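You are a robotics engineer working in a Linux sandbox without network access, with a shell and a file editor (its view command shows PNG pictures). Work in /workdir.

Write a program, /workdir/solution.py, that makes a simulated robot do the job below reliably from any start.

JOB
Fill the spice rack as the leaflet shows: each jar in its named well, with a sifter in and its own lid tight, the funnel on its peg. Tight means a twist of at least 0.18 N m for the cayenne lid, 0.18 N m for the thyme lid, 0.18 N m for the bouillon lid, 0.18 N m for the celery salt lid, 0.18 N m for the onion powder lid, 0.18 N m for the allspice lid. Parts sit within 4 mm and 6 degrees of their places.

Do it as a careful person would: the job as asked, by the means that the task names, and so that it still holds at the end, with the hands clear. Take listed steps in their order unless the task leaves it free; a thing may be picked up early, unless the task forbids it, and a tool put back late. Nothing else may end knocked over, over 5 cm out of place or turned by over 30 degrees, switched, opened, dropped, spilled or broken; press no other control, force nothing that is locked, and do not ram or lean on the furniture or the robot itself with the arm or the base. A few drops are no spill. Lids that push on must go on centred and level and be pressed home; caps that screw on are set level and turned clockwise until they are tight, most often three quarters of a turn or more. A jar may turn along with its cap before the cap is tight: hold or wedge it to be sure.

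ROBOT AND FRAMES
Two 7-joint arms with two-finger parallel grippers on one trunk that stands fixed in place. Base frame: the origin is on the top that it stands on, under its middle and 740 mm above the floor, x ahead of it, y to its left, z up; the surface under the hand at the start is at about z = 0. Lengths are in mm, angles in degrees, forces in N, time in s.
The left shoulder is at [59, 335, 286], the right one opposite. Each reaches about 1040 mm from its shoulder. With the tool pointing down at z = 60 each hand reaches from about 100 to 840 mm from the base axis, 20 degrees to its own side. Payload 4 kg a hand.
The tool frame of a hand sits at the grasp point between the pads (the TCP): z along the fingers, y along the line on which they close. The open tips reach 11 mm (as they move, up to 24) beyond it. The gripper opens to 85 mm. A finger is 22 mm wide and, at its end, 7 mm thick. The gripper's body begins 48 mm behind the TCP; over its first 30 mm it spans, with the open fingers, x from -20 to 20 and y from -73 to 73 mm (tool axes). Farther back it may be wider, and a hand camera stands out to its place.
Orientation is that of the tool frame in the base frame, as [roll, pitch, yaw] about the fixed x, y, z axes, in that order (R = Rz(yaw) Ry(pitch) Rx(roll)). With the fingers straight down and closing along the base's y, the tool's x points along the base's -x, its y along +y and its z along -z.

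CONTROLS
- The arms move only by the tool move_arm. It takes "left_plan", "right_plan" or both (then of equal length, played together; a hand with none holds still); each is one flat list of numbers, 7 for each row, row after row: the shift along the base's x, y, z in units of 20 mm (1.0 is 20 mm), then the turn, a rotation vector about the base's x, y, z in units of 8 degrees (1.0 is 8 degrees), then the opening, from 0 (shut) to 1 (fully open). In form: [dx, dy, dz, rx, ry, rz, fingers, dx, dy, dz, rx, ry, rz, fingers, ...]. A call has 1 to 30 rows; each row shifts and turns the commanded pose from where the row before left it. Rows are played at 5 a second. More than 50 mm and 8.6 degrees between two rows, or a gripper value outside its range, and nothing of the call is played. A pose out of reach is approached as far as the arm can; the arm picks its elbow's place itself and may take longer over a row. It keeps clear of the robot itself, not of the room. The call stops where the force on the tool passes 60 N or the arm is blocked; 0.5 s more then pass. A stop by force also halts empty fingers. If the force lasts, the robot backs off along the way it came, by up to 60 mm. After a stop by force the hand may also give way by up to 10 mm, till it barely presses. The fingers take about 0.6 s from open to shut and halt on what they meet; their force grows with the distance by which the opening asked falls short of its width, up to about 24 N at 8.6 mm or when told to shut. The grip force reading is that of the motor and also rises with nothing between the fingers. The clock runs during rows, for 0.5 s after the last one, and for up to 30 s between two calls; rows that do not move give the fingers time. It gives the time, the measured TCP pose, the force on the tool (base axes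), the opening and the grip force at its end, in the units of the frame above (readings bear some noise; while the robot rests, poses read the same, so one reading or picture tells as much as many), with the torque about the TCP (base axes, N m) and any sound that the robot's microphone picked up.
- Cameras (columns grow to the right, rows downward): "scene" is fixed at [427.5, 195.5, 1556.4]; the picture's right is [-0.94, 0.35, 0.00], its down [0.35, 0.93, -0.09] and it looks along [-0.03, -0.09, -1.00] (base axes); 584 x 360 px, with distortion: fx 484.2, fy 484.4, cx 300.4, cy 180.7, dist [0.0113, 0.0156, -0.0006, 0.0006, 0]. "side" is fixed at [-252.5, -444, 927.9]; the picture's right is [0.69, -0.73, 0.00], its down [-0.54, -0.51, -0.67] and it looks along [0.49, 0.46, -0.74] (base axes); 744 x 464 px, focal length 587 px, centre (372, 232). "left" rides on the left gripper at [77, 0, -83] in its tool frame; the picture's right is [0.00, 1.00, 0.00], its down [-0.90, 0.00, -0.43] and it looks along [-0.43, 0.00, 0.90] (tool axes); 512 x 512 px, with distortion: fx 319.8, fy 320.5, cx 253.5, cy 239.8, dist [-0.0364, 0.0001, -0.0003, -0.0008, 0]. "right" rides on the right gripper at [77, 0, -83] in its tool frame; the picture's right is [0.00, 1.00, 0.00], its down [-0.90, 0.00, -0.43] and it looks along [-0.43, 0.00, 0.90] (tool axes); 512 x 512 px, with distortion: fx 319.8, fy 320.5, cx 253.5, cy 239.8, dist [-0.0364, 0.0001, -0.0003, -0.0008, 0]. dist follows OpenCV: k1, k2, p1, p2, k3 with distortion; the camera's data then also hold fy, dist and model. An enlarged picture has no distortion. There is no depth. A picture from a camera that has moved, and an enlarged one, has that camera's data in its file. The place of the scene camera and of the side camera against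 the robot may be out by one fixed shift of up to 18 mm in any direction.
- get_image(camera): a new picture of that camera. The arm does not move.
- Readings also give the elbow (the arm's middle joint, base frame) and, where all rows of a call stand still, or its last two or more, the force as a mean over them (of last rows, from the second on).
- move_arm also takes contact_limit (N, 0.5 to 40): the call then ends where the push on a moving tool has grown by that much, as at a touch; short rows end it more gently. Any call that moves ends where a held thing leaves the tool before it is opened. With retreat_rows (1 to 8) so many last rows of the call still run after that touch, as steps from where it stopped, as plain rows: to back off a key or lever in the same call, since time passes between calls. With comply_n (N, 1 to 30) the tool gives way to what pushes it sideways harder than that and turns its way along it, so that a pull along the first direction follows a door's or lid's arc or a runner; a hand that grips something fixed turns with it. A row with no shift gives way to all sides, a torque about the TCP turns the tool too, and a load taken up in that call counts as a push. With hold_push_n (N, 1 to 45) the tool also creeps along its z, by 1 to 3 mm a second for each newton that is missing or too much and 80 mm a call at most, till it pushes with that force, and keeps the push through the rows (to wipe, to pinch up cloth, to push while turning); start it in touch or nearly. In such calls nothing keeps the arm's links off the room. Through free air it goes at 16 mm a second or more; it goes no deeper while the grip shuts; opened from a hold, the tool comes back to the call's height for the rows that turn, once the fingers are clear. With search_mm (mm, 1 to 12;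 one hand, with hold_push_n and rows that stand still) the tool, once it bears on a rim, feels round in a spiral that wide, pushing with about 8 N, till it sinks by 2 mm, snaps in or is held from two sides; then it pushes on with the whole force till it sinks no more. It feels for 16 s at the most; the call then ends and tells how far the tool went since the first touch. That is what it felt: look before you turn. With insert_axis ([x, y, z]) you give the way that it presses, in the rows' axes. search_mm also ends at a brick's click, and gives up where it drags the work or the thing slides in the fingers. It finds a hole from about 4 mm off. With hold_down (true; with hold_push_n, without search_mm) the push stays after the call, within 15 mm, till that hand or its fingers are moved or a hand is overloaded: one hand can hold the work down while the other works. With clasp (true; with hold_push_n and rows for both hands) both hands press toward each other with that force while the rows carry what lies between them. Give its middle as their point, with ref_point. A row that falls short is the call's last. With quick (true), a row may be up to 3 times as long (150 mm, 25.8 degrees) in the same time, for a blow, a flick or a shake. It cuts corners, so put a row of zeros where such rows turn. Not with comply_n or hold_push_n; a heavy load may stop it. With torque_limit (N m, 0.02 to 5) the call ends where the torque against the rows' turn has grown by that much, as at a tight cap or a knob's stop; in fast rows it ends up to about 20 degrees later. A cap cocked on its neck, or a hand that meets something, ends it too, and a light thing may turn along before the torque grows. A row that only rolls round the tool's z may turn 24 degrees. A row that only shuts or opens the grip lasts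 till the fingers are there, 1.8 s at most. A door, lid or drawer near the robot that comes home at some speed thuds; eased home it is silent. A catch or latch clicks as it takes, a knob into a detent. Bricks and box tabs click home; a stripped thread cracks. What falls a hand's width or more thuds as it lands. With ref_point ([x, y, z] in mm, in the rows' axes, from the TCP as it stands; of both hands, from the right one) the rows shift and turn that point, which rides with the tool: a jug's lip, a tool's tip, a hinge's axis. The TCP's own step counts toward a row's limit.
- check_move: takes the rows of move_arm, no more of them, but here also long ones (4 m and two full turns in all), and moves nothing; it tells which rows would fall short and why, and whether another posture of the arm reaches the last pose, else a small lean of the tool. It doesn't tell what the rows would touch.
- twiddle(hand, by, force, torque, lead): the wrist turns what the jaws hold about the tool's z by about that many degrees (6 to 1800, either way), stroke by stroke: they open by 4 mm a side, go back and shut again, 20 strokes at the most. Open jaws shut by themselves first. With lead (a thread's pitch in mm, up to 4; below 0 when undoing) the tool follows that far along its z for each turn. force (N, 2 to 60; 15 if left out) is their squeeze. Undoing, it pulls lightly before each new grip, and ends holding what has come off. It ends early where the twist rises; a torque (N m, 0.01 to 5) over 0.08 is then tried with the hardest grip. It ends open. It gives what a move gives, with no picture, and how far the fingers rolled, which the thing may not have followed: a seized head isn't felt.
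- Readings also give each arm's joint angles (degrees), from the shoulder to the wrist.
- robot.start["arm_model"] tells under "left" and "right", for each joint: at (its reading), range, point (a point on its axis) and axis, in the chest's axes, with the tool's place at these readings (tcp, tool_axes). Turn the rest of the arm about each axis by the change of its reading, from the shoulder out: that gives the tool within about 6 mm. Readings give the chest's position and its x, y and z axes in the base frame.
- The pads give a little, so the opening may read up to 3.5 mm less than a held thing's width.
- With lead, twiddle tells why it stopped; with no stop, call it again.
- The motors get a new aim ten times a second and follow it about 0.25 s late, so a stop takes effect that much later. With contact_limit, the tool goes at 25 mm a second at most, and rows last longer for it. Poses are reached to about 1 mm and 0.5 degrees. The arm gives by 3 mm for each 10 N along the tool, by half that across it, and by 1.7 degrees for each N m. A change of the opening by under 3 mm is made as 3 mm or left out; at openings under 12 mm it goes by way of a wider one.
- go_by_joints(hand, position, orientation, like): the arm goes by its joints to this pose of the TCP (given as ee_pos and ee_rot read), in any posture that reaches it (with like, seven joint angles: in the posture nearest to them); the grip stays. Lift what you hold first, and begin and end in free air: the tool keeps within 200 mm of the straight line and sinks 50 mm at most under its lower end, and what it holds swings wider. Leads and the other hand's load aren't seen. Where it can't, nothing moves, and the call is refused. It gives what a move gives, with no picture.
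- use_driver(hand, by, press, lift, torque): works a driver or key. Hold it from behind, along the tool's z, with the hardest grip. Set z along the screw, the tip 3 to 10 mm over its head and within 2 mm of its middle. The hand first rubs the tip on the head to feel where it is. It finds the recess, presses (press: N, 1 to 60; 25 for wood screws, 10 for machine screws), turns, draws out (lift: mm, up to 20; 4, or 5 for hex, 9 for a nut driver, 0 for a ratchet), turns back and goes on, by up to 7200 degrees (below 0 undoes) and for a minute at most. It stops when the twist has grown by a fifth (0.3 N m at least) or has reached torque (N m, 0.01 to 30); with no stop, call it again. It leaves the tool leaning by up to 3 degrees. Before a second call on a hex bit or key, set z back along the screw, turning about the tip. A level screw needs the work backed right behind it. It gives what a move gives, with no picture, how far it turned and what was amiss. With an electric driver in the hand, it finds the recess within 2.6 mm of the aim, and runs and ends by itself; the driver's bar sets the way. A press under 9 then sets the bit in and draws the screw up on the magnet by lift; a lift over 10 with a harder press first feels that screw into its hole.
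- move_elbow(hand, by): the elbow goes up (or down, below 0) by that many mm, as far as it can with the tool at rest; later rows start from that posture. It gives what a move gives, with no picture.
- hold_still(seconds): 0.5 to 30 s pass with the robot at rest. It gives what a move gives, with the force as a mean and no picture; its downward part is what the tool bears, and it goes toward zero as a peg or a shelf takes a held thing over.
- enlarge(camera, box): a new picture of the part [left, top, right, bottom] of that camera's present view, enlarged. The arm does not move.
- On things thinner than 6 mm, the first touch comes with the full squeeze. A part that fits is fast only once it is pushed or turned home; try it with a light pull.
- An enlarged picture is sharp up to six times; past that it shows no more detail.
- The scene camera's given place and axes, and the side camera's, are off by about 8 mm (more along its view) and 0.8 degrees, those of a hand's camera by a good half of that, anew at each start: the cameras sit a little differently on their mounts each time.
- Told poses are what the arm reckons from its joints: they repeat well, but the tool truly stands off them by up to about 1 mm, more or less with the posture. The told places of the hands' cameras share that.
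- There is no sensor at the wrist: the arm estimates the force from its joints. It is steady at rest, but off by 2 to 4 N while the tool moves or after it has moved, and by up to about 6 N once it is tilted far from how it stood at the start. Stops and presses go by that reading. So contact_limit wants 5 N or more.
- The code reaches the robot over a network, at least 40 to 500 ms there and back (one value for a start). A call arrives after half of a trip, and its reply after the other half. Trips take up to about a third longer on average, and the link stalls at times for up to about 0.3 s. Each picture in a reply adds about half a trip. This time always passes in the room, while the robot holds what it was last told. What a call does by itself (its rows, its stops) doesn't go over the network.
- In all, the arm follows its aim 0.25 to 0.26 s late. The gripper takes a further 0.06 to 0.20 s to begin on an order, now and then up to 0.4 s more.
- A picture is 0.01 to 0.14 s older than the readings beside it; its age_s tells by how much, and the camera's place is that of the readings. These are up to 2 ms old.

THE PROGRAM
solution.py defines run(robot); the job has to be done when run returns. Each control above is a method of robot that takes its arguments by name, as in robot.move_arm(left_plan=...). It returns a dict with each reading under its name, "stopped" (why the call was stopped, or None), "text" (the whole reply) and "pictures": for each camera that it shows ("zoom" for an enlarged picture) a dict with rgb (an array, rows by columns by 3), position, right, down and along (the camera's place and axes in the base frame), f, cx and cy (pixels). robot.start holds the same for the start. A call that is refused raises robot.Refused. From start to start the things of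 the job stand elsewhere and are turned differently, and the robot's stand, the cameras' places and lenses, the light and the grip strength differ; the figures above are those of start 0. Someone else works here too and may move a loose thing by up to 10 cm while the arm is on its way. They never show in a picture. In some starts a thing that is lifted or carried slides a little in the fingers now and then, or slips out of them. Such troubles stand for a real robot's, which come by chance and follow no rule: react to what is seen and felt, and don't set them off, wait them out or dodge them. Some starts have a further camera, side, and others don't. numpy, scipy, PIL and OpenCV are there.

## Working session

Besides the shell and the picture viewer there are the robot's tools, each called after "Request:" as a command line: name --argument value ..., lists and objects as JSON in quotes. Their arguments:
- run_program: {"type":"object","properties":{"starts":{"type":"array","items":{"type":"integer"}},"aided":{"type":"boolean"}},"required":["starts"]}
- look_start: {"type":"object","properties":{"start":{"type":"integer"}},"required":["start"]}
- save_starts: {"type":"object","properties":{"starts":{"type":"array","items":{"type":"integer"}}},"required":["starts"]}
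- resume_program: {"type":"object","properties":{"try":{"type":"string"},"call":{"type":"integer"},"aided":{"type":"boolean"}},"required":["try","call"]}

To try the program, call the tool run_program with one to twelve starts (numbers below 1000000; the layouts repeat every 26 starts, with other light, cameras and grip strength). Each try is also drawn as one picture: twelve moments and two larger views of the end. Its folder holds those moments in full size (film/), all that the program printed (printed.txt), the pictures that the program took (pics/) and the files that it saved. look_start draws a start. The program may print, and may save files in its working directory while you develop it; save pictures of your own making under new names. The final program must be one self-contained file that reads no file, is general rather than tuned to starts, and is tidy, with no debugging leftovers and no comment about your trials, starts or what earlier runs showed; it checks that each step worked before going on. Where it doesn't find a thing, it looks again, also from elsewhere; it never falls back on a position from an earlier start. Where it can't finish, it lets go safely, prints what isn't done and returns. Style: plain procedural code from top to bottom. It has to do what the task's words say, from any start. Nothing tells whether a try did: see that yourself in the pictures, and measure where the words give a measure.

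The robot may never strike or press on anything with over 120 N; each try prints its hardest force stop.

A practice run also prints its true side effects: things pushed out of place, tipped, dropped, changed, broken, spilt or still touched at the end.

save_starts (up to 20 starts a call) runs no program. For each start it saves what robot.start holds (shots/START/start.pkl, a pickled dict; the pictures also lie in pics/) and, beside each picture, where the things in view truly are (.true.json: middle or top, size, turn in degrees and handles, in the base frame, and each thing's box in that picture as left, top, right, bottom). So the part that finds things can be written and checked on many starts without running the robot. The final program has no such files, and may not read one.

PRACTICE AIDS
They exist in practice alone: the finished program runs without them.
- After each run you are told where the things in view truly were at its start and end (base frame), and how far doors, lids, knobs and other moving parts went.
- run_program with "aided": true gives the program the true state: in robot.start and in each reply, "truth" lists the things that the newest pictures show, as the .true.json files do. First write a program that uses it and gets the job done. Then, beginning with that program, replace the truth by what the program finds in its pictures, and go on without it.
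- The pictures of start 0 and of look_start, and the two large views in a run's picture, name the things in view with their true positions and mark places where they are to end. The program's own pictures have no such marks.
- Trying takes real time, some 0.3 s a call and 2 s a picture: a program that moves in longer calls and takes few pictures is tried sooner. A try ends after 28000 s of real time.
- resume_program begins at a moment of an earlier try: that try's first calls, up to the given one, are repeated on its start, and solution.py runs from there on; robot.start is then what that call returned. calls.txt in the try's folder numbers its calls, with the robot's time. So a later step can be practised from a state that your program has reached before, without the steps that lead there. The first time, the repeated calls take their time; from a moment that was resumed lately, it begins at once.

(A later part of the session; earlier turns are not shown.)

```bash
cd /workdir; ls; wc -l src/*.py; cat src/3_motion.py
```

```text
dev
log.txt
pics
runs
shots
solution.py
src
src_bak1
src_bak2
src_bak3
src_bak4
src_bak5
src_bak6
src_bak7
start0
v
  154 src/1_model.py
  593 src/2_vision.py
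  350 src/3_motion.py
  301 src/4_look.py
  571 src/5_task.py
 1969 total


# ---------------------------------------------------------------------------------------------
# Keeping clear. A solid is a rounded rectangle drawn out along its z: (middle, axes, half sizes,
# corner radius). A stance is (x, y, z, azimuth of the camera, lean about the closing line).
# ---------------------------------------------------------------------------------------------

def heading(azimuth, lean):
    return spin(azimuth) @ np.diag([1.0, -1, -1]) @ turn([0, lean, 0])


def tool_at(stance):
    return np.asarray(stance[:3], float), heading(stance[3], stance[4])


def backed(stance, distance):
    """The stance drawn back along the tool's own axis."""
    return np.asarray(stance, float) - [*(distance * heading(stance[3], stance[4])[:, 2]), 0, 0]


def raised(stance, height):
    return np.asarray(stance, float) + [0, 0, height, 0, 0]


def block(place, xs, ys, zs, radius=0):
    low, high = np.array([xs, ys, zs], float).T
    return placed((low + high) / 2, place), spin(place[2]), (high - low) / 2, radius


def rod(start, end, radius):
    start, end = np.array(start, float), np.array(end, float)
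    axes = np.linalg.svd([end - start])[2][::-1].T
    return (start + end) / 2, axes, np.array([0, 0, np.linalg.norm(end - start) / 2]), radius


def outside(a, b):
    """The signed distance from a corner, given those from its two sides."""
    return np.sqrt(np.maximum(a, 0) ** 2 + np.maximum(b, 0) ** 2) + np.minimum(np.maximum(a, b), 0)


def distances(points, solid):
    middle, axes, half, radius = solid
    x, y, z = np.moveaxis(abs((points - middle) @ axes) - half, -1, 0)
    return outside(outside(x, y) - radius, z)


def thing_solid(thing):
    pose = thing["pose"]
    half, radius, height = SHAPES[thing["kind"]]
    return middle_of(thing["kind"], pose), spin(pose[5]) @ turn([0, pose[4], 0]), np.array([half, half, height / 2]), radius


def fine_solids(thing):
    """A thing as one solid, or a jar as its body and its neck."""
    middle, axes, half, _ = whole = thing_solid(thing)
    if thing["kind"] != "jar":
        return [whole]
    cut = np.array([0, 0, (JAR_HEIGHT - JAR_SHOULDER) / 2])
    return [(middle - axes @ cut, axes, half - cut, 0), (middle, axes, half * [0, 0, 1], NECK_RADIUS)]


def rack_solids(rack):
    return [block(rack, (-140, 140), (-80, 80), (0, PEG[2])), block(rack, (-140, 76), (-80, 3), (0, 30)),
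            block(rack, (-140, 76), (3, 80), (0, 62)), block(rack, (PEG[0],) * 2, (PEG[1],) * 2, (0, PEG_TOP), 6)]


def leaflet_solids(leaflet):
    """The leaning sheet with its prop."""
    axes = spin(leaflet[2]) @ turn([62, 0, 0])
    sheet = placed([0, 0, 0], leaflet) + axes @ [0, 150, -15], axes, np.array([215, 155, 20]), 0
    return [sheet, block(leaflet, (-215, 215), (110, 200), (0, 200))]


def wall():
    return block(world["leaflet"], (-2000, 2000), (215, 600), (0, 1500))


def shoulder(hand):
    return np.array([60.0, 332 if hand == "left" else -332, 286])


MAST = rod((-12, 0, 105), (-200, 0, 850), 19)
TABLE = block((0, 0, 0), (-2000, 2000), (-2000, 2000), (-500, 0))


def fixtures():
    """What stays where it is: the camera mast, the arms' columns, the rack, the leaflet and the next work places."""
    solids = [block((0, 0, 0), (-116, 73), (-30, 30), (80, 110)), rod((0, 0, 0), (0, 0, 50), 50),
              rod((0, 0, 0), (0, 0, 100), 35), MAST]
    solids += [rod(shoulder(hand) * [1, 1, 0], shoulder(hand) + [0, 0, 50], 52) for hand in HANDS]
    if world["rack"] is not None:
        solids += rack_solids(world["rack"]) + leaflet_solids(world["leaflet"]) + [wall()]
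        solids += [block((*world["rack"][:2], world["leaflet"][2]), xs, (-2000, 2000), (0, 285)) for xs in ((-2000, -610), (610, 2000))]
    return solids


def arm_solids(hand):
    position, axes = tool(hand)
    elbow, wrist = reading(hand, "elbow"), position - WRIST * axes[:, 2]
    return [rod(shoulder(hand), elbow, 60), rod(elbow, wrist, 55), rod(wrist, position + 25 * axes[:, 2], 100)]


def obstacles(apart_from=None):
    return fixtures() + [solid for thing in world["things"] if not thing["hand"] and thing is not apart_from
                         for solid in fine_solids(thing)]


def box_points(box, spacing):
    return grid(*(np.linspace(low, high, int(np.ceil((high - low) / spacing)) + 1) for low, high in box))


def hand_points(opening, thing=None):
    """Points all over the hand, and over a thing that it holds, in the tool frame; a jar may sag to its neck."""
    boxes = gripper_boxes(opening)
    points = [box_points(box, 12) for box in boxes[:10]] + [box_points(box, 24) for box in boxes[10:]]
    points += [arc(40 if z > -170 else 55, z, ANY, count=12)[:, 0] for z in range(-100, -WRIST - 50, -35)]
    if thing:
        offset, lean = thing["grip"]
        sags = (0, SAG) if thing["kind"] == "jar" else (0,)
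        points += [body_points(thing["kind"]) @ heading(0, lean) + offset + [0, 0, sag] for sag in sags]
    return np.vstack(points)


def clearance(stances, points, solids):
    """The least distance from the hand's points to any solid in each of these stances."""
    cloud = np.array([points @ axes.T + position for position, axes in map(tool_at, stances)])
    middles = (cloud.max(1) + cloud.min(1)) / 2
    spread = np.linalg.norm(cloud - middles[:, None], axis=2).max(1)
    least = np.full(len(cloud), 60.0)
    for solid in solids:
        near = distances(middles, solid) - spread < least
        if near.any():
            least[near] = np.minimum(least[near], distances(cloud[near], solid).min(1))
    return least


def around_shoulder(hand, radius, around, height, turned=0):
    """An upright stance; around counts outward from straight ahead."""
    around *= 1 if hand == "left" else -1
    return np.array([*(shoulder(hand) + spin(around) @ [radius, 0, 0])[:2], height, around + turned, 0])


def wrist_from_shoulder(hand, stance):
    return backed(stance, WRIST)[:3] - shoulder(hand)


def wrist_turn(hand, stance):
    """The camera's azimuth against the direction from the shoulder to the wrist."""
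    return wrap(stance[3] - bearing(wrist_from_shoulder(hand, stance)))


def arm_angles(wrist):
    """The upper arm's tilt from upright and the elbow's bend, with the elbow straight over the arm."""
    span = np.linalg.norm(wrist)
    at_shoulder = np.arccos((UPPER_ARM ** 2 + span ** 2 - FOREARM ** 2) / (2 * UPPER_ARM * span))
    bend = np.arccos((span ** 2 - UPPER_ARM ** 2 - FOREARM ** 2) / (2 * UPPER_ARM * FOREARM))
    return np.degrees([np.arccos(wrist[2] / span) - at_shoulder, bend])


def arm_allows(hand, stance, margin=0):
    """Whether the wrist is neither too near the shoulder nor too far, with the arm clear of the mast."""
    wrist = wrist_from_shoulder(hand, stance)
    if not 244 + 2 * margin < np.linalg.norm(wrist) < 728 - margin:
        return False
    elbow = spin(bearing(wrist)) @ turn([0, arm_angles(wrist)[0], 0]) @ [0, 0, UPPER_ARM]
    return distances(shoulder(hand) + np.linspace([elbow / 2, elbow], [elbow, wrist], 8), MAST).min() > 55 + margin


def in_reach(hand, stance):
    wrist = wrist_from_shoulder(hand, stance)
    return (np.hypot(*wrist[:2]) > 130 and abs(bearing(wrist)) < 155 and abs(wrist_turn(hand, stance)) <= 150
            and arm_allows(hand, stance, 6))


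# ---------------------------------------------------------------------------------------------
# Moving
# ---------------------------------------------------------------------------------------------

def other_hand(hand):
    return HANDS[1 - HANDS.index(hand)]


def call(control, **arguments):
    try:
        reply = getattr(world["robot"], control)(**arguments)
    except world["robot"].Refused as refusal:
        return {"stopped": f"refused: {refusal}"}
    world["readings"].update(reply)
    return reply


def reading(hand, name):
    return np.array(world["readings"][hand + "_" + name], float)


def tool(hand):
    return reading(hand, "ee_pos"), Rotation.from_euler("xyz", reading(hand, "ee_rot"), degrees=True).as_matrix()


def stance_of(hand):
    position, axes = tool(hand)
    return np.array([*position, bearing(axes[:, 1]) + 90, np.degrees(np.arctan2(axes[2, 0], -axes[2, 2]))])


def turn_now(hand):
    """The wrist's present turn, counted the way that its last joint is wound."""
    joint = reading(hand, "joint angles")[6] * (-1 if hand == "left" else 1)
    return joint + wrap(wrist_turn(hand, stance_of(hand)) - joint)


def rows_through(hand, poses, opening):
    rows, (position, axes) = [], tool(hand)
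    for next_position, next_axes in poses:
        rotation = Rotation.from_matrix(next_axes @ axes.T).as_rotvec(degrees=True)
        count = int(max(np.linalg.norm(next_position - position) / 49.5, np.linalg.norm(rotation) / 8.5)) + 1
        rows += [[*(next_position - position) / 20 / count, *rotation / 8 / count, opening / FULL_OPENING]] * count
        position, axes = next_position, next_axes
    return np.array(rows)


def play(hand, stances, **options):
    """Take the tool through these stances; gives why it stopped short, or None."""
    rows = rows_through(hand, map(tool_at, stances), world["opening"][hand])
    for first in range(0, len(rows), 30):
        stopped = call("move_arm", **{hand + "_plan": rows[first:first + 30].ravel().tolist()}, **options)["stopped"]
        if stopped:
            return stopped
    return None


def line(start, end, step=45):
    start, end = np.array(start, float), np.array(end, float)
    end[3] = start[3] + wrap(end[3] - start[3])
    count = int(max(np.linalg.norm((end - start)[:3]) / step, np.hypot(*(end - start)[3:]) / 8)) + 1
    return list(np.linspace(start, end, count + 1)[1:])


def slide(hand, stance, step=45, **options):
    """Go straight to a stance nearby."""
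    return play(hand, line(stance_of(hand), stance, step), **options)


def set_fingers(hand, opening):
    world["opening"][hand] = opening
    call("move_arm", **{hand + "_plan": [0, 0, 0, 0, 0, 0, opening / FULL_OPENING]})


def square_elbow(hand):
    """Bring the elbow back over the arm if it has wandered off and the empty hand has room to sway."""
    stance, side = stance_of(hand), -1 if hand == "left" else 1
    drift = abs(reading(hand, "joint angles")[2])
    if drift < 25 or held(hand) or not in_reach(hand, stance):
        return
    if world["rack"] is not None and distances(stance[:3], wall()) < 2.5 * drift:
        return
    if clearance([stance], hand_points(FULL_OPENING), obstacles() + arm_solids(other_hand(hand)))[0] < 45:
        return
    wrist = wrist_from_shoulder(hand, stance)
    lift, bend = arm_angles(wrist)
    joints = np.round([side * bearing(wrist), lift, 0, bend, 0, 180 - lift - bend, side * wrist_turn(hand, stance)], 1)
    call("go_by_joints", hand=hand, position=stance[:3].tolist(), orientation=reading(hand, "ee_rot").tolist(), like=joints.tolist())


def swing(hand, start, end, first_turn, draw_in):
    """Stances along which the wrist swings round the shoulder, drawn in by so much on the way."""
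    ends = []
    for stance, turned in ((start, first_turn), (end, wrist_turn(hand, end))):
        wrist = wrist_from_shoulder(hand, stance)
        ends.append([np.hypot(*wrist[:2]), bearing(wrist), wrist[2], turned, stance[4]])
    shares = np.linspace(0, 1, 81)
    radius, around, height, turned, lean = np.linspace(*ends, len(shares)).T
    around = np.interp(shares, (draw_in / 1500, 1 - draw_in / 1500), around[[0, -1]])
    least = np.sqrt(np.maximum(265 ** 2 - height ** 2, 140 ** 2))
    radius -= np.clip(radius - least, 0, draw_in * np.minimum(1.5 * np.sin(np.pi * shares), 1))
    wrists = shoulder(hand) + np.stack([radius * np.cos(np.radians(around)), radius * np.sin(np.radians(around)), height], 1)
    fine = np.array([backed(s, -WRIST) for s in np.column_stack([wrists, around + turned, lean])])
    steps = np.diff(fine, axis=0)
    effort = np.r_[0, np.cumsum(np.maximum(np.linalg.norm(steps[:, :3], axis=1) / 47, np.hypot(*steps[:, 3:].T) / 8.1))]
    marks = np.linspace(0, effort[-1], int(effort[-1]) + 2)[1:]
    return list(np.array([np.interp(marks, effort, column) for column in fine.T]).T)


def passable(hand, stances, points, solids, room):
    return all(arm_allows(hand, s) for s in stances) and clearance(stances, points, solids).min() >= room


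def way_up(hand, stance, level, points, solids):
    """Where the hand gets clear to from a stance on rising to a level: along its axis, straight up or aslant."""
    if stance[2] >= level:
        return stance
    room = min(clearance([stance], points, solids)[0] - 2, 8)
    axis = heading(*stance[3:])[:, 2]
    inward = bearing(-wrist_from_shoulder(hand, stance))
    slants = [spin(inward + turned) @ [0.6, 0, 1] for turned in (0, 45, -45, 90, -90, 135, -135, 180)]
    for direction in [axis / axis[2], np.array([0, 0, 1])] + slants:
        top = stance + [*direction * (level - stance[2]), 0, 0]
        if passable(hand, line(stance, top, 12), points, solids, room) and clearance([top], points, solids)[0] > 25:
            return top
    return None


def hop(hand, start, goal, first_turn, points, solids):
    """Stances that lead up from the start, across and down to the goal, as low as may be; or None."""
    for level in (0, 110, 170, 240, 320, 420):
        up, down = (way_up(hand, stance, level, points, solids) for stance in (start, goal))
        if up is None or down is None:
            continue
        room = np.clip(clearance([up, down], points, solids).min() - 2, 15, 30)
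        for draw_in in (0, 120, 300):
            across = swing(hand, up, down, first_turn + wrap(wrist_turn(hand, up) - first_turn), draw_in)
            if passable(hand, across, points, solids, room):
                return line(start, up) * (up is not start) + across + line(down, goal) * (down is not goal)
    return None


def route(hand, goal):
    """Stances that lead to the goal well clear of everything known, if need be round the mast; or None."""
    start = stance_of(hand)
    points = hand_points(max(world["opening"][hand], reading(hand, "grip_width")), held(hand))
    solids = obstacles() + arm_solids(other_hand(hand)) + [TABLE]
    if clearance([goal], points, solids)[0] < 0:
        return None
    stances = hop(hand, start, goal, turn_now(hand), points, solids)
    for radius, around in ((260, -150), (420, -150), (260, -60)):
        via = around_shoulder(hand, radius, around, 260)
        if not stances and in_reach(hand, via) and clearance([via], points, solids)[0] > 30:
            first = hop(hand, start, via, turn_now(hand), points, solids)
            second = first and hop(hand, via, goal, 0, points, solids)
            stances = second and first + second
    return stances


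def travel(hand, goal):
    """Go to a stance anywhere, in stages so that the elbow can't wander far; tells whether the tool got there."""
    stances = route(hand, np.asarray(goal, float))
    if stances is None:
        return False
    swung = np.array([bearing(wrist_from_shoulder(hand, stance)) for stance in stances])
    stages = np.flatnonzero(np.diff(abs(swung - swung[0]) // 45)) + 1
    for stage in np.split(np.array(stances), [] if held(hand) else stages):
        stopped = play(hand, stage)
        if stopped:
            break
        square_elbow(hand)
    miss = stance_of(hand) - goal
    return np.linalg.norm(miss[:3]) < 6 and abs(wrap(miss[3:])).max() < 3


def held(hand):
    return next((thing for thing in world["things"] if thing["hand"] == hand), None)
```

```bash
cd /workdir; cat src/5_task.py
```

```text
# ---------------------------------------------------------------------------------------------
# Picking up and setting down. A grasp is (cost, stance, opening on the way down). A grip is the
# held thing's foot in the tool frame and the lean at which the tool holds it upright.
# ---------------------------------------------------------------------------------------------

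def grasp_stance(thing, azimuth, lean, deeper=0, ahead=0):
    """Where the tool takes a thing, if need be deeper or off its middle, but clear of what it lies on."""
    kind, pose = thing["kind"], thing["pose"]
    height, _, width = GRIPS[kind]
    tips = backed([*posed(np.array([0, 0, height]), pose) + ahead * spin(azimuth)[:, 0], azimuth, lean], -deeper)
    tips[2] = max(tips[2], lowest(kind, pose) + (1.5 if lean else 3) + 11 * abs(np.sin(np.radians(lean))))
    return backed(tips, tip_reach(width))


def grip_on(tool_pose, pose):
    position, axes = tool_pose
    foot, top = (posed(np.array([[0, 0, 0], [0, 0, 1]]), pose) - position) @ axes
    return foot, np.degrees(np.arctan2((top - foot)[0], -(top - foot)[2]))


def held_pose(thing):
    (position, axes), stance = tool(thing["hand"]), stance_of(thing["hand"])
    return np.array([*position + axes @ thing["grip"][0], 0, wrap(thing["grip"][1] - stance[4]), stance[3]])


def holding_stance(grip, foot, azimuth, pitch=0):
    """The stance in which a thing held by this grip has its foot at that point, upright or with that pitch."""
    lean = wrap(grip[1] - pitch)
    return np.array([*foot[:3] - heading(azimuth, lean) @ grip[0], azimuth, lean])


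def landing(kind, grip):
    """The pitch nearest to upright that a thing held by this grip can be left in, and its pitch as it is let go."""
    for pitch, tolerance in ((0, RIGHTING[kind]), (90, 12), (-90, 12), (180, 180)):
        lean = wrap(grip[1] - pitch)
        tilt = lean - np.clip(lean, LEANS[0], LEANS[-1])
        if abs(tilt) <= tolerance:
            return pitch, pitch + tilt


def is_held_to_fit(thing, tolerance):
    """Whether a part is held upright and by its usual grip, within so many mm and degrees."""
    (offset, lean), (height, _, width) = thing["grip"], GRIPS[thing["kind"]]
    return max(abs(lean), np.linalg.norm(offset - [0, 0, height + tip_reach(width)])) < tolerance


def holds(hand, thing):
    return reading(hand, "grip_width") > 0.6 * GRIPS[thing["kind"]][2]


def cost_of(option):
    return option[0]


def ranked(hand, stances, opening, solids, rises, least=2):
    """The stances that the hand can come down to along its own axis with the least room, each with a cost, best first."""
    points, parked = hand_points(opening), shoulder(other_hand(hand))
    solids = solids + [rod(parked, parked + [0, 0, 480], 90)]
    rooms = [20] * len(stances)
    for rise in rises:
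        kept = [(s, room) for s, room in zip(stances, rooms) if room > least and in_reach(hand, backed(s, rise))]
        if not kept:
            return []
        stances, rooms = zip(*kept)
        rooms = np.minimum(rooms, clearance([backed(s, rise) for s in stances], points, solids))
    spans = [np.linalg.norm(wrist_from_shoulder(hand, backed(s, rises[-1]))) for s in stances]
    options = [(40 / max(room, 2) + 10 * max(2 - room, 0) + abs(wrist_turn(hand, s)) / 60 + abs(s[4]) / 10
                + max(span - 670, 290 - span, 0) / 10, s) for s, room, span in zip(stances, rooms, spans) if room > least]
    return sorted(options, key=cost_of)


def has_failed(hand, stance):
    changes = [stance - failed for other, failed in world["failed"] if other == hand]
    return any(np.linalg.norm(change[:3]) < 15 and (abs(wrap(change[3:])) < (20, 8)).all() for change in changes)


def is_hidden(thing, stance, solids):
    """Whether something would stand between the camera and a thing on the way down to it."""
    shares = np.linspace(0, 0.8, 9)[:, None]
    cameras = [backed(stance, rise)[:3] + heading(*stance[3:]) @ CAMERA for rise in (FIRST_LOOK, LAST_LOOK)]
    rays = np.array([camera + shares * (middle_of(thing["kind"], thing["pose"]) - camera) for camera in cameras])
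    return any((distances(rays, solid) < 20 * shares.T).any() for solid in solids)


def azimuths_for(thing):
    """The azimuths at which the fingers close squarely on a thing."""
    if thing["pose"][4] % 180:
        return thing["pose"][5] + np.arange(0, 360, 180)
    if thing["kind"] == "jar":
        return thing["pose"][5] + np.arange(0, 360, 90)
    return world["rack"][2] + np.arange(0, 360, 15)


def rated(hand, thing, stances, opening, least=2):
    """The grasps among these stances; best are those that keep the thing in sight and let it be stood upright."""
    kind, pose, solids = thing["kind"], thing["pose"], obstacles(thing)
    options = ranked(hand, [s for s in stances if not has_failed(hand, s)], opening, solids, (0, 25, 60, FIRST_LOOK), least)
    near = [solid for solid in solids if distances(pose[:3], solid) < 250]
    return [(cost + np.dot(np.abs(landing(kind, grip_on(tool_at(s), pose))), (0.2, 0.15)) + 20 * is_hidden(thing, s, near), s, opening)
            for cost, s in options]


def plain_grasps(hand, thing, leans=LEANS):
    """The hand's ways to take a thing squarely by its middle, and deeper if it has fallen."""
    stances = [grasp_stance(thing, azimuth, lean, 7 * has_fallen(thing)) for lean in leans for azimuth in azimuths_for(thing)]
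    return rated(hand, thing, stances, GRIPS[thing["kind"]][1])


def upright_grasps(hand, thing):
    return plain_grasps(hand, thing, [0])


def tight_grasps(hand, thing):
    """The hand's ways to take a thing in a tight spot: with the fingers barely open, askew, off its middle or by its top."""
    kind, azimuths, options = thing["kind"], azimuths_for(thing), []
    depths, shifts = LEEWAY[kind]
    twists = (0, -15, 15, -30, 30) if len(azimuths) <= 4 else (0,)
    leans = np.union1d(LEANS, (-22, -8, 8, 22))
    for twist, deeper, ahead in itertools.product(twists, depths, shifts):
        stances = [grasp_stance(thing, azimuth + twist, lean, deeper, ahead) for lean in leans for azimuth in azimuths]
        grasps = rated(hand, thing, stances, GRIPS[kind][2] + 8 + 0.65 * abs(twist), -2)
        options += [(cost + abs(twist) / 4 + depths[0] - deeper + abs(ahead) / 2, *rest) for cost, *rest in grasps]
    return options


def right_way_up(view, spice, pose):
    """A lid's pose, turned over if the end that the camera sees tells so."""
    ray = camera_from(view, pose) - [0, 0, LID_HEIGHT / 2]
    if abs(ray[2]) < 0.25 * np.linalg.norm(ray):
        return pose
    facing, away = (pose, turned_over("lid", pose))[::1 if ray[2] > 0 else -1]
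    finer, _ = measure(view, "lid", spice, facing, (3, 3, 0, 0, 0, 5 * (pose[4] % 180 != 0)), 3)
    note("hollow", hollowness(view, finer))
    return away if hollowness(view, finer) > 0.5 else facing


def fit_flat(view, thing):
    """The best pose of a round thing that stands on its end near where it should be, and how sure that is."""
    kind, pose = thing["kind"], thing["pose"]
    doubt = (8, 8, 5 * (lowest(kind, pose) > 1), 0, 0, 0)
    starts = [resting(kind, spot, pitch, pose[5]) for pitch in ((0, 180) if kind == "sifter" else (0,))
              for spot in footing(kind, pose) + grid((0, -8, 8), (0, -8, 8), [0])]
    fits = [measure(view, kind, thing["spice"], start, doubt, 3 if kind == "funnel" else 5) for start in starts]
    if kind == "funnel":
        fits = [(flat, 1.7 * fit * min(funnel_contrast(view, flat) / 0.75, 1)) for flat, fit in fits]
    return max(fits, key=score_of)


def locate(view, thing):
    """A thing's pose from close by, or None if it isn't at its place."""
    kind, spice, pose = thing["kind"], thing["spice"], thing["pose"]
    if has_fallen(thing):
        view = toward(view, footing(kind, pose), thing)
    if kind != "jar":
        flat, score = fit_flat(view, thing)
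        note("locate flat", kind, spice, flat, (middle_of(kind, flat) - middle_of(kind, pose)), score)
        if score > (0.8 if pose[4] % 180 else 0.6):
            return right_way_up(view, spice, flat) if kind == "lid" else flat
    if has_fallen(thing):
        note("locate fallen", kind, spice, pose, in_sight(view, body(thing)).mean(), match_paint([view], kind, spice, [pose], 4)[1])
        if in_sight(view, body(thing)).mean() < 0.5 or match_paint([view], kind, spice, [pose], 4)[1] > 0.45:
            return right_way_up(view, spice, pose) if kind == "lid" and pose[4] % 180 else pose
    elif kind == "jar":
        pose, score = recognise(view, kind, spice, pose, pose[5] + np.arange(-45, 45, 3))
        finer, fit = measure(view, kind, spice, pose, (2, 2, 0, 0, 0, 4), 2.5)
        pose, score = (finer, score) if fit > 0.6 else match_resting([view], kind, spice, pose[:3])
        note("locate", kind, spice, pose, (pose - thing["pose"])[[0, 1, 5]], score)
        if score > (0.8 if pose[4] else 0.6):
            return pose
    return None


def go_down(hand, thing, stance):
    """Bring the open fingers down round a thing, looking twice on the way; gives what went wrong, or None."""
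    kind = thing["kind"]
    for rise in (LAST_LOOK, 0):
        view, expected = snapshot(hand), thing["pose"]
        if rise:
            take_note([view])
        pose = locate(view, thing)
        if pose is None:
            return "not there" if rise else "lost from sight"
        before, middle = middle_of(kind, expected), middle_of(kind, pose)
        thing.update(pose=pose, last_seen=middle)
        twist = wrap(pose[5] - expected[5], 90) if kind == "jar" else 0
        if np.linalg.norm(middle - before) > 8 or pose[4] != expected[4] or abs(twist) > 16:
            return "moved"
        stance = np.r_[middle + spin(twist) @ (stance[:3] - before), stance[3] + twist, stance[4]]
        if slide(hand, backed(stance, rise), 15, contact_limit=7):
            return None if has_fallen(thing) and np.linalg.norm(tool(hand)[0] - stance[:3]) < 6 else "blocked"
    return None


def close_on(hand, thing):
    """Shut the fingers and tell whether they have the thing; a sifter that feels too narrow is upside down."""
    kind, opening = thing["kind"], world["opening"][hand]
    set_fingers(hand, 0)
    spare = reading(hand, "grip_width") - GRIPS[kind][2]
    if not holds(hand, thing) or not (has_fallen(thing) or -10 < spare < 4):
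        set_fingers(hand, opening)
        return False
    if kind == "sifter" and spare < -4 and not has_fallen(thing):
        thing["pose"] = turned_over(kind, thing["pose"])
    offset, lean = grip_on(tool(hand), thing["pose"])
    thing.update(hand=hand, grip=(offset * [1, 0, 1], lean))
    return True


def pick_up(hand, thing, stance, opening):
    """Take a loose thing; tells whether the hand has it."""
    world["opening"][hand], world["hand"] = opening, hand
    park(other_hand(hand), [stance])
    if not travel(hand, backed(stance, FIRST_LOOK)):
        world["failed"].append((hand, stance))
        return False
    trouble = go_down(hand, thing, stance)
    if not trouble and close_on(hand, thing):
        slide(hand, raised(stance_of(hand), 20), 10)
        return still_holds(hand, thing)
    note("grasp failed", trouble, thing["kind"], stance_of(hand) - stance, reading(hand, "grip_width"))
    slide(hand, backed(stance, FIRST_LOOK))
    if trouble != "moved":
        world["failed"].append((hand, stance))
        if trouble == "not there" or has_fallen(thing):
            world["misses"].append(thing)
        if trouble != "blocked" or has_fallen(thing):
            look_again(hand, thing)
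    return False


def leave(thing):
    thing["pose"], thing["hand"] = held_pose(thing), None
    thing["last_seen"] = middle_of(thing["kind"], thing["pose"])


def still_holds(hand, thing):
    """Whether the thing is still in the hand; if it has slipped out, look for it."""
    if holds(hand, thing):
        return True
    note("slipped", thing["kind"], stance_of(hand), reading(hand, "grip_width"))
    leave(thing)
    look_again(hand, thing)
    return False


def let_go(hand, thing, rise):
    leave(thing)
    set_fingers(hand, GRIPS[thing["kind"]][2] + 12)
    slide(hand, backed(stance_of(hand), rise), 25)


def free_spots():
    """Bare places on the table among the things that stood there, each with the room round it."""
    ground = np.array(world["ground"])
    hull = cv2.convexHull(np.float32([*ground, world["rack"][:2]]))
    spots = grid(*(np.arange(low, high, 30) for low, high in zip(ground.min(0), ground.max(0))), [0])
    spots = np.array([s for s in spots if cv2.pointPolygonTest(hull, tuple(s[:2]), True) > 15
                      and np.hypot(*(ground - s[:2]).T).min() < 110] + [[*place, 0] for place in ground])
    rooms = np.min([distances(spots + [0, 0, z], solid) for solid in obstacles() for z in (10, 90)], 0)
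    return [(spot, room) for spot, room in zip(spots, rooms) if room > 35]


def spot_cost(hand, takers, spot, room):
    reaches = {h: np.hypot(*(spot - shoulder(h))[:2]) for h in HANDS}
    return (np.linalg.norm(spot - tool(hand)[0]) / 60 - min(room, 90) / 5 + max(reaches[hand] - 620, 0) / 5
            + 50 * (not any(280 < reaches[taker] < 650 for taker in takers)))


def setting_stances(hand, thing, takers):
    """Stances that lay the held thing on a bare spot, as upright as may be; best where it is well taken again."""
    kind, grip = thing["kind"], thing["grip"]
    pitch, tilt = landing(kind, grip)
    solids, options, totals = obstacles(), [], []
    least = 38 if pitch == 180 else 5
    for extra, spot in sorted([(spot_cost(hand, takers, *free), free[0]) for free in free_spots()], key=cost_of)[:24]:
        stances = [holding_stance(grip, resting(kind, spot, tilt, azimuth), azimuth, tilt) for azimuth in range(0, 360, 30)]
        best = ranked(hand, stances, GRIPS[kind][1], solids, (0, 25, 60, FIRST_LOOK))[:None if pitch % 180 else 2]
        options += [(extra + cost, stance, resting(kind, spot, pitch, stance[3])) for cost, stance in best]
    for cost, stance, pose in sorted(options, key=cost_of):
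        if len(totals) < 6 or cost + least < min(map(cost_of, totals)):
            there = dict(thing, pose=pose)
            grasps = [g for h in HANDS for g in plain_grasps(h, there)] if pitch else [g for h in takers for g in upright_grasps(h, there)]
            totals.append((cost + min([70, *map(cost_of, grasps)]), stance))
    return [stance for _, stance in sorted(totals, key=cost_of)]


def set_down(hand, thing, takers):
    """Lay the held thing on the table, to be taken again by one of these hands."""
    kind = thing["kind"]
    for stance in setting_stances(hand, thing, takers):
        park(other_hand(hand), [stance])
        if travel(hand, raised(stance, 20)) or not holds(hand, thing):
            break
    if still_holds(hand, thing):
        pitch, tilt = landing(kind, thing["grip"])
        slide(hand, raised(stance_of(hand), -lowest(kind, held_pose(thing)) - 10), 3, contact_limit=6)
        let_go(hand, thing, FIRST_LOOK)
        thing["pose"] = resting(kind, thing["last_seen"] * [1, 1, 0], pitch, thing["pose"][5])
        if pitch or abs(tilt) > 20:
            look_again(hand, thing)


# ---------------------------------------------------------------------------------------------
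# Fitting the parts into the rack
# ---------------------------------------------------------------------------------------------

def seat_pose(kind, spice):
    """Where a part's foot rests in the rack; for a lid, where it meets the thread."""
    foot = PEG if kind == "funnel" else np.add(SPICES[spice][2], (0, 0, FITS[kind][0] - WELL_DEPTH))
    return np.array([*placed(foot, world["rack"]), 0, 0, world["rack"][2]])


def placings(hand, kind, spice):
    """Azimuths at which the hand can fit a part, each with a cost, best first."""
    part = {"kind": kind, "seat": (kind, spice), "pose": seat_pose(kind, spice)}
    turns = {"lid": (90 + STROKE / 2, 270 + STROKE / 2), "funnel": (0, 90, 180, 270)}.get(kind, (90, 270))
    stances = [grasp_stance(part, part["pose"][5] + turned, 0) for turned in turns]
    if kind == "lid":
        stances = [s for s in stances if wrist_turn(hand, s) - STROKE > -160]
    return [(cost, stance[3]) for cost, stance in ranked(hand, stances, GRIPS[kind][2] + 10, fixtures(), (0, sum(FITS[kind][1:3])))]


def move_rack(place):
    """Take the rack, and all that is in it, to be at this place."""
    for thing in world["things"]:
        if thing["seat"]:
            inside = (thing["pose"][:3] - [*world["rack"][:2], 0]) @ spin(world["rack"][2])
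            thing["pose"] = np.array([*placed(inside, place), 0, 0, place[2]])
    world["rack"] = place


def rack_pose(view, place, doubt):
    filled = [thing for thing in world["things"] if thing["seat"]]
    empty = [spice for spice in SPICES if not any(thing["seat"] == ("jar", spice) for thing in filled)]
    shape = np.vstack([rack_outline(empty), peg_outline()])
    return fit_outline(hiding(view, map(body, filled)), shape, standing(place), (doubt, doubt, 1, 0, 0, doubt / 3), doubt)


def find_rack_again(hand):
    for view in views_round(hand, world["rack"], (300,) * 4):
        score, place = find_rack(view)
        if score > 0.4:
            move_rack(place)
            pose, fit = rack_pose(view, place, 5)
            if fit > 0.45:
                move_rack(pose[[0, 1, 5]])
                return


def measure_grip(view, thing):
    """Bring the grip on a held part up to date; it may have slid along the fingers, a jar as far as its neck."""
    kind, hand, fits = thing["kind"], thing["hand"], []
    for slid in range(-16, 17, 4) if kind == "jar" else range(-8, 9, 4):
        start = held_pose(thing) + [*slid * tool(hand)[1][:, 2], 0, 0, 0]
        pose, fit = measure(view, kind, thing["spice"], start, (2, 2, 3, 0, 3, 0), 3)
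        fits.append((pose, fit - 0.12 * (slid != 0)))
    pose, fit = max(fits, key=score_of)
    note("held", kind, grip_on(tool(hand), pose)[0] - thing["grip"][0], grip_on(tool(hand), pose)[1] - thing["grip"][1], fit)
    if kind == "jar" and reading(hand, "grip_width") < JAR_HALF + NECK_RADIUS:
        thing["grip"] = (thing["grip"][0] + [0, 0, SAG], thing["grip"][1])
    elif fit > 0.5:
        thing["grip"] = grip_on(tool(hand), pose)
    thing["pose"] = held_pose(thing)


def take_aim(hand, thing, spice):
    """Measure the held part and its seat in one picture; gives the seat's pose, or None if it isn't seen."""
    view, kind = snapshot(hand), thing["kind"]
    measure_grip(view, thing)
    view, seat = hiding(view, [body(thing)]), seat_pose(kind, spice)
    if kind in ("jar", "funnel"):
        pose, fit = rack_pose(view, world["rack"], 3)
        if fit > 0.45:
            move_rack(pose[[0, 1, 5]])
        found = seat_pose(kind, spice) + [0, 0, pose[2], 0, 0, 0]
    else:
        start = seat_pose(BELOW[kind], spice)
        pose, fit = measure(toward(view, start[:3]), BELOW[kind], spice, start, (3, 3, 1, 0, 0, 1), 3)
        found = seat + [*(pose - start)[:3], 0, 0, 0]
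    note("seat", kind, spice, found - seat, fit)
    return found if fit > 0.45 else None


def press(hand, force):
    call("move_arm", **{hand + "_plan": [0.0] * 7 * 6}, hold_push_n=force)


def insert(hand, thing, seat, azimuth, nudges):
    """Ease the part down into its seat, a little to one side and another if it lands on the rim."""
    _, entry, _, force = FITS[thing["kind"]]
    slide(hand, raised(holding_stance(thing["grip"], seat, azimuth), entry + 8), 20, contact_limit=8)
    gap = held_pose(thing)[2] - seat[2] - 4
    for nudge in nudges:
        stance = holding_stance(thing["grip"], seat[:3] + nudge, azimuth)
        slide(hand, raised(stance, gap + 4), 20)
        play(hand, [raised(stance, z) for z in np.arange(gap + 1, -6, -3)], contact_limit=8)
        touch = held_pose(thing)[2] - seat[2]
        if touch < entry - 2.5 and holds(hand, thing):
            press(hand, force)
        gap = held_pose(thing)[2] - seat[2]
        note("insert", thing["kind"], nudge[:2], "touch", touch, "gap", gap, stance_of(hand) - stance, reading(hand, "ft_force"))
        if not holds(hand, thing):
            return False
        if gap < SEATED[thing["kind"]]:
            return True
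    return False


def tighten(hand, lid):
    """Screw the seated lid home, and off again if it jams early; tells whether it is tight."""
    stance, rolled = grasp_stance(lid, stance_of(hand)[3], 0), 0
    set_fingers(hand, GRIPS["lid"][2] + 9)
    for _ in range(4):
        slide(hand, stance)
        reply = call("twiddle", hand=hand, by=720, force=20, torque=TORQUE, lead=THREAD_LEAD)
        note("twiddle", reply.get("fingers rolled"), reply["stopped"], stance_of(hand) - stance)
        rolled += abs(reply.get("fingers rolled", 0))
        if "rose to the torque" in (reply["stopped"] or ""):
            if rolled > LEAST_TURN:
                return True
            call("twiddle", hand=hand, by=-rolled - 90, force=20, lead=-THREAD_LEAD)
            set_fingers(hand, GRIPS["lid"][2] + 9)
            rolled = 0
    return False


def sits(hand, thing):
    """Whether a fitted part is seen in its place, from close by or else from elsewhere."""
    seat = thing["pose"]
    for view in itertools.chain([snapshot(hand)], views_round(hand, seat, (seat[2] + 130,) * 4)):
        pose, fit = measure(view, thing["kind"], thing["spice"], seat, (2, 2, 3, 0, 0, 1), 3)
        note("check", thing["kind"], thing["seat"][1], pose - seat, fit)
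        if fit > 0.5 and np.hypot(*(pose - seat)[:2]) < 3.5 and abs(pose - seat)[2] < 5:
            return True
    return False


def put_in(hand, thing, spice):
    """Fit the held part into the rack and check it; tells whether it is in."""
    kind = thing["kind"]
    _, entry, hover, _ = FITS[kind]
    for nudges in NUDGES:
        for _, azimuth in placings(hand, kind, spice):
            arrived = travel(hand, raised(holding_stance(thing["grip"], seat_pose(kind, spice), azimuth), entry + hover))
            if not still_holds(hand, thing):
                return False
            if arrived:
                break
        else:
            return False
        seat = take_aim(hand, thing, spice)
        if not is_held_to_fit(thing, 9):
            return False
        if seat is None:
            find_rack_again(hand)
            continue
        azimuth += wrap(seat[5] + 90 - azimuth, 90) * (kind == "jar")
        if insert(hand, thing, seat, azimuth, nudges):
            break
        slide(hand, raised(stance_of(hand), hover), 20)
    else:
        return False
    between_pads = held_pose(thing)[:2] - tool(hand)[1][:2, 1] * thing["grip"][0][1]
    thing.update(seat=(kind, spice), pose=np.r_[between_pads, seat[2:]])
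    fast = kind != "lid" or tighten(hand, thing)
    let_go(hand, thing, 60)
    thing["pose"] = seat - [0, 0, THREAD_DEPTH * (kind == "lid"), 0, 0, 0]
    return fast and sits(hand, thing)


# ---------------------------------------------------------------------------------------------
# The job
# ---------------------------------------------------------------------------------------------

def best_grasp(things, takers):
    """The best (hand, thing, stance, opening), or None; first choice is an upright hand that can also fit the part."""
    tiers = [(takers, upright_grasps), (HANDS, upright_grasps), (HANDS, plain_grasps), (HANDS, tight_grasps)]
    for hands, grasps in tiers[2 * any(map(has_fallen, things)):]:
        options = [(cost + takers.get(hand, 0) + 2 * (hand != world["hand"]), hand, thing, stance, opening)
                   for thing in things for hand in hands for cost, stance, opening in grasps(hand, thing)]
        if options:
            return min(options, key=cost_of)[1:]
    return None


def move_aside(thing):
    """Move a loose thing to open ground; tells whether it could be taken."""
    for _ in range(4):
        choice = best_grasp([thing], {}) if any(thing is other for other in world["things"]) else None
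        if choice and pick_up(*choice):
            set_down(choice[0], thing, HANDS)
            return True
    return False


def make_room(thing):
    """Move away the nearest loose neighbour of a thing that can't be taken; tells whether there was one."""
    gaps = [(distances(body(other), thing_solid(thing)).min(), other) for other in without(world["things"], thing) if is_loose(other)]
    return any(move_aside(other) for gap, other in sorted(gaps, key=cost_of) if gap < 40)


def loose_ones(sort):
    return [thing for thing in world["things"] if is_loose(thing) and is_like(thing, sort)]


def fit_part(kind, spice):
    """Find a part, take it and fit it, by way of the table if it has to be righted or handed over; tells whether that worked."""
    sort, stuck = sort_for(kind, spice), 0
    world.update(misses=[], failed=[])
    for _ in range(20):
        if not loose_ones(sort):
            look_for(sort, world["hand"])
        takers = {hand: cost for hand in HANDS for cost, _ in placings(hand, kind, spice)[:1]}
        things = [thing for thing in loose_ones(sort) if has_fallen(thing) and stuck < 2] or loose_ones(sort)
        if not (takers and things) or stuck > 2:
            return False
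        choice = best_grasp(things, takers)
        if choice is None:
            note("stuck", kind, things[0]["pose"])
            if not make_room(things[0]):
                stuck += 1
                world["failed"] = []
                world["misses"].append(things[0])
                look_again(world["hand"], things[0])
            continue
        hand, thing = choice[:2]
        note("take", kind, spice, hand, choice[2], round(choice[3]), thing["pose"])
        if pick_up(*choice) and hand in takers and is_held_to_fit(thing, 3.5) and put_in(hand, thing, spice):
            return True
        if thing["seat"]:
            return False
        if thing["hand"]:
            set_down(hand, thing, takers)
    return False


def clear_the_way():
    """Move to open ground whatever the jars would shut in once they stand in the rack."""
    loose = list(world["things"])
    world["things"] += [{"kind": "jar", "pose": seat_pose("jar", spice), "hand": None} for spice in SPICES]
    shut_in = [thing for thing in loose if not any(plain_grasps(hand, thing, [lean]) for lean in LEANS for hand in HANDS)]
    world["things"] = loose
    for thing in shut_in:
        move_aside(thing)


def run(robot):
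    world.update(robot=robot, readings=dict(robot.start), opening=dict.fromkeys(HANDS, FULL_OPENING), hand=HANDS[0],
                 wood={}, mount={hand: np.zeros(6) for hand in HANDS}, calibrated=False,
                 rack=None, leaflet=None, things=[], misses=[], failed=[], ground=[])
    if not get_bearings():
        print("Nothing is done: the rack was not found.")
        return
    steps = ([("jar", spice) for spice in SPICES] + [("sifter", spice) for spice in SPICES]
             + [("lid", spice) for spice in LID_ORDER] + [("funnel", None)])
    complete_the_list([sort_for(*step) for step in steps])
    clear_the_way()
    undone = list(steps)
    for kind, spice in steps + steps:
        seated = [thing["seat"] for thing in world["things"]]
        ready = (kind, spice) not in seated and (kind not in BELOW or (BELOW[kind], spice) in seated)
        if ready and fit_part(kind, spice):
            undone.remove((kind, spice))
    for hand in (world["hand"], other_hand(world["hand"])):
        park(hand)
    if undone:
        print("Not done:", ", ".join(f"{spice} {kind}" if spice else kind for kind, spice in undone))
    else:
        print("The rack is filled.")
```

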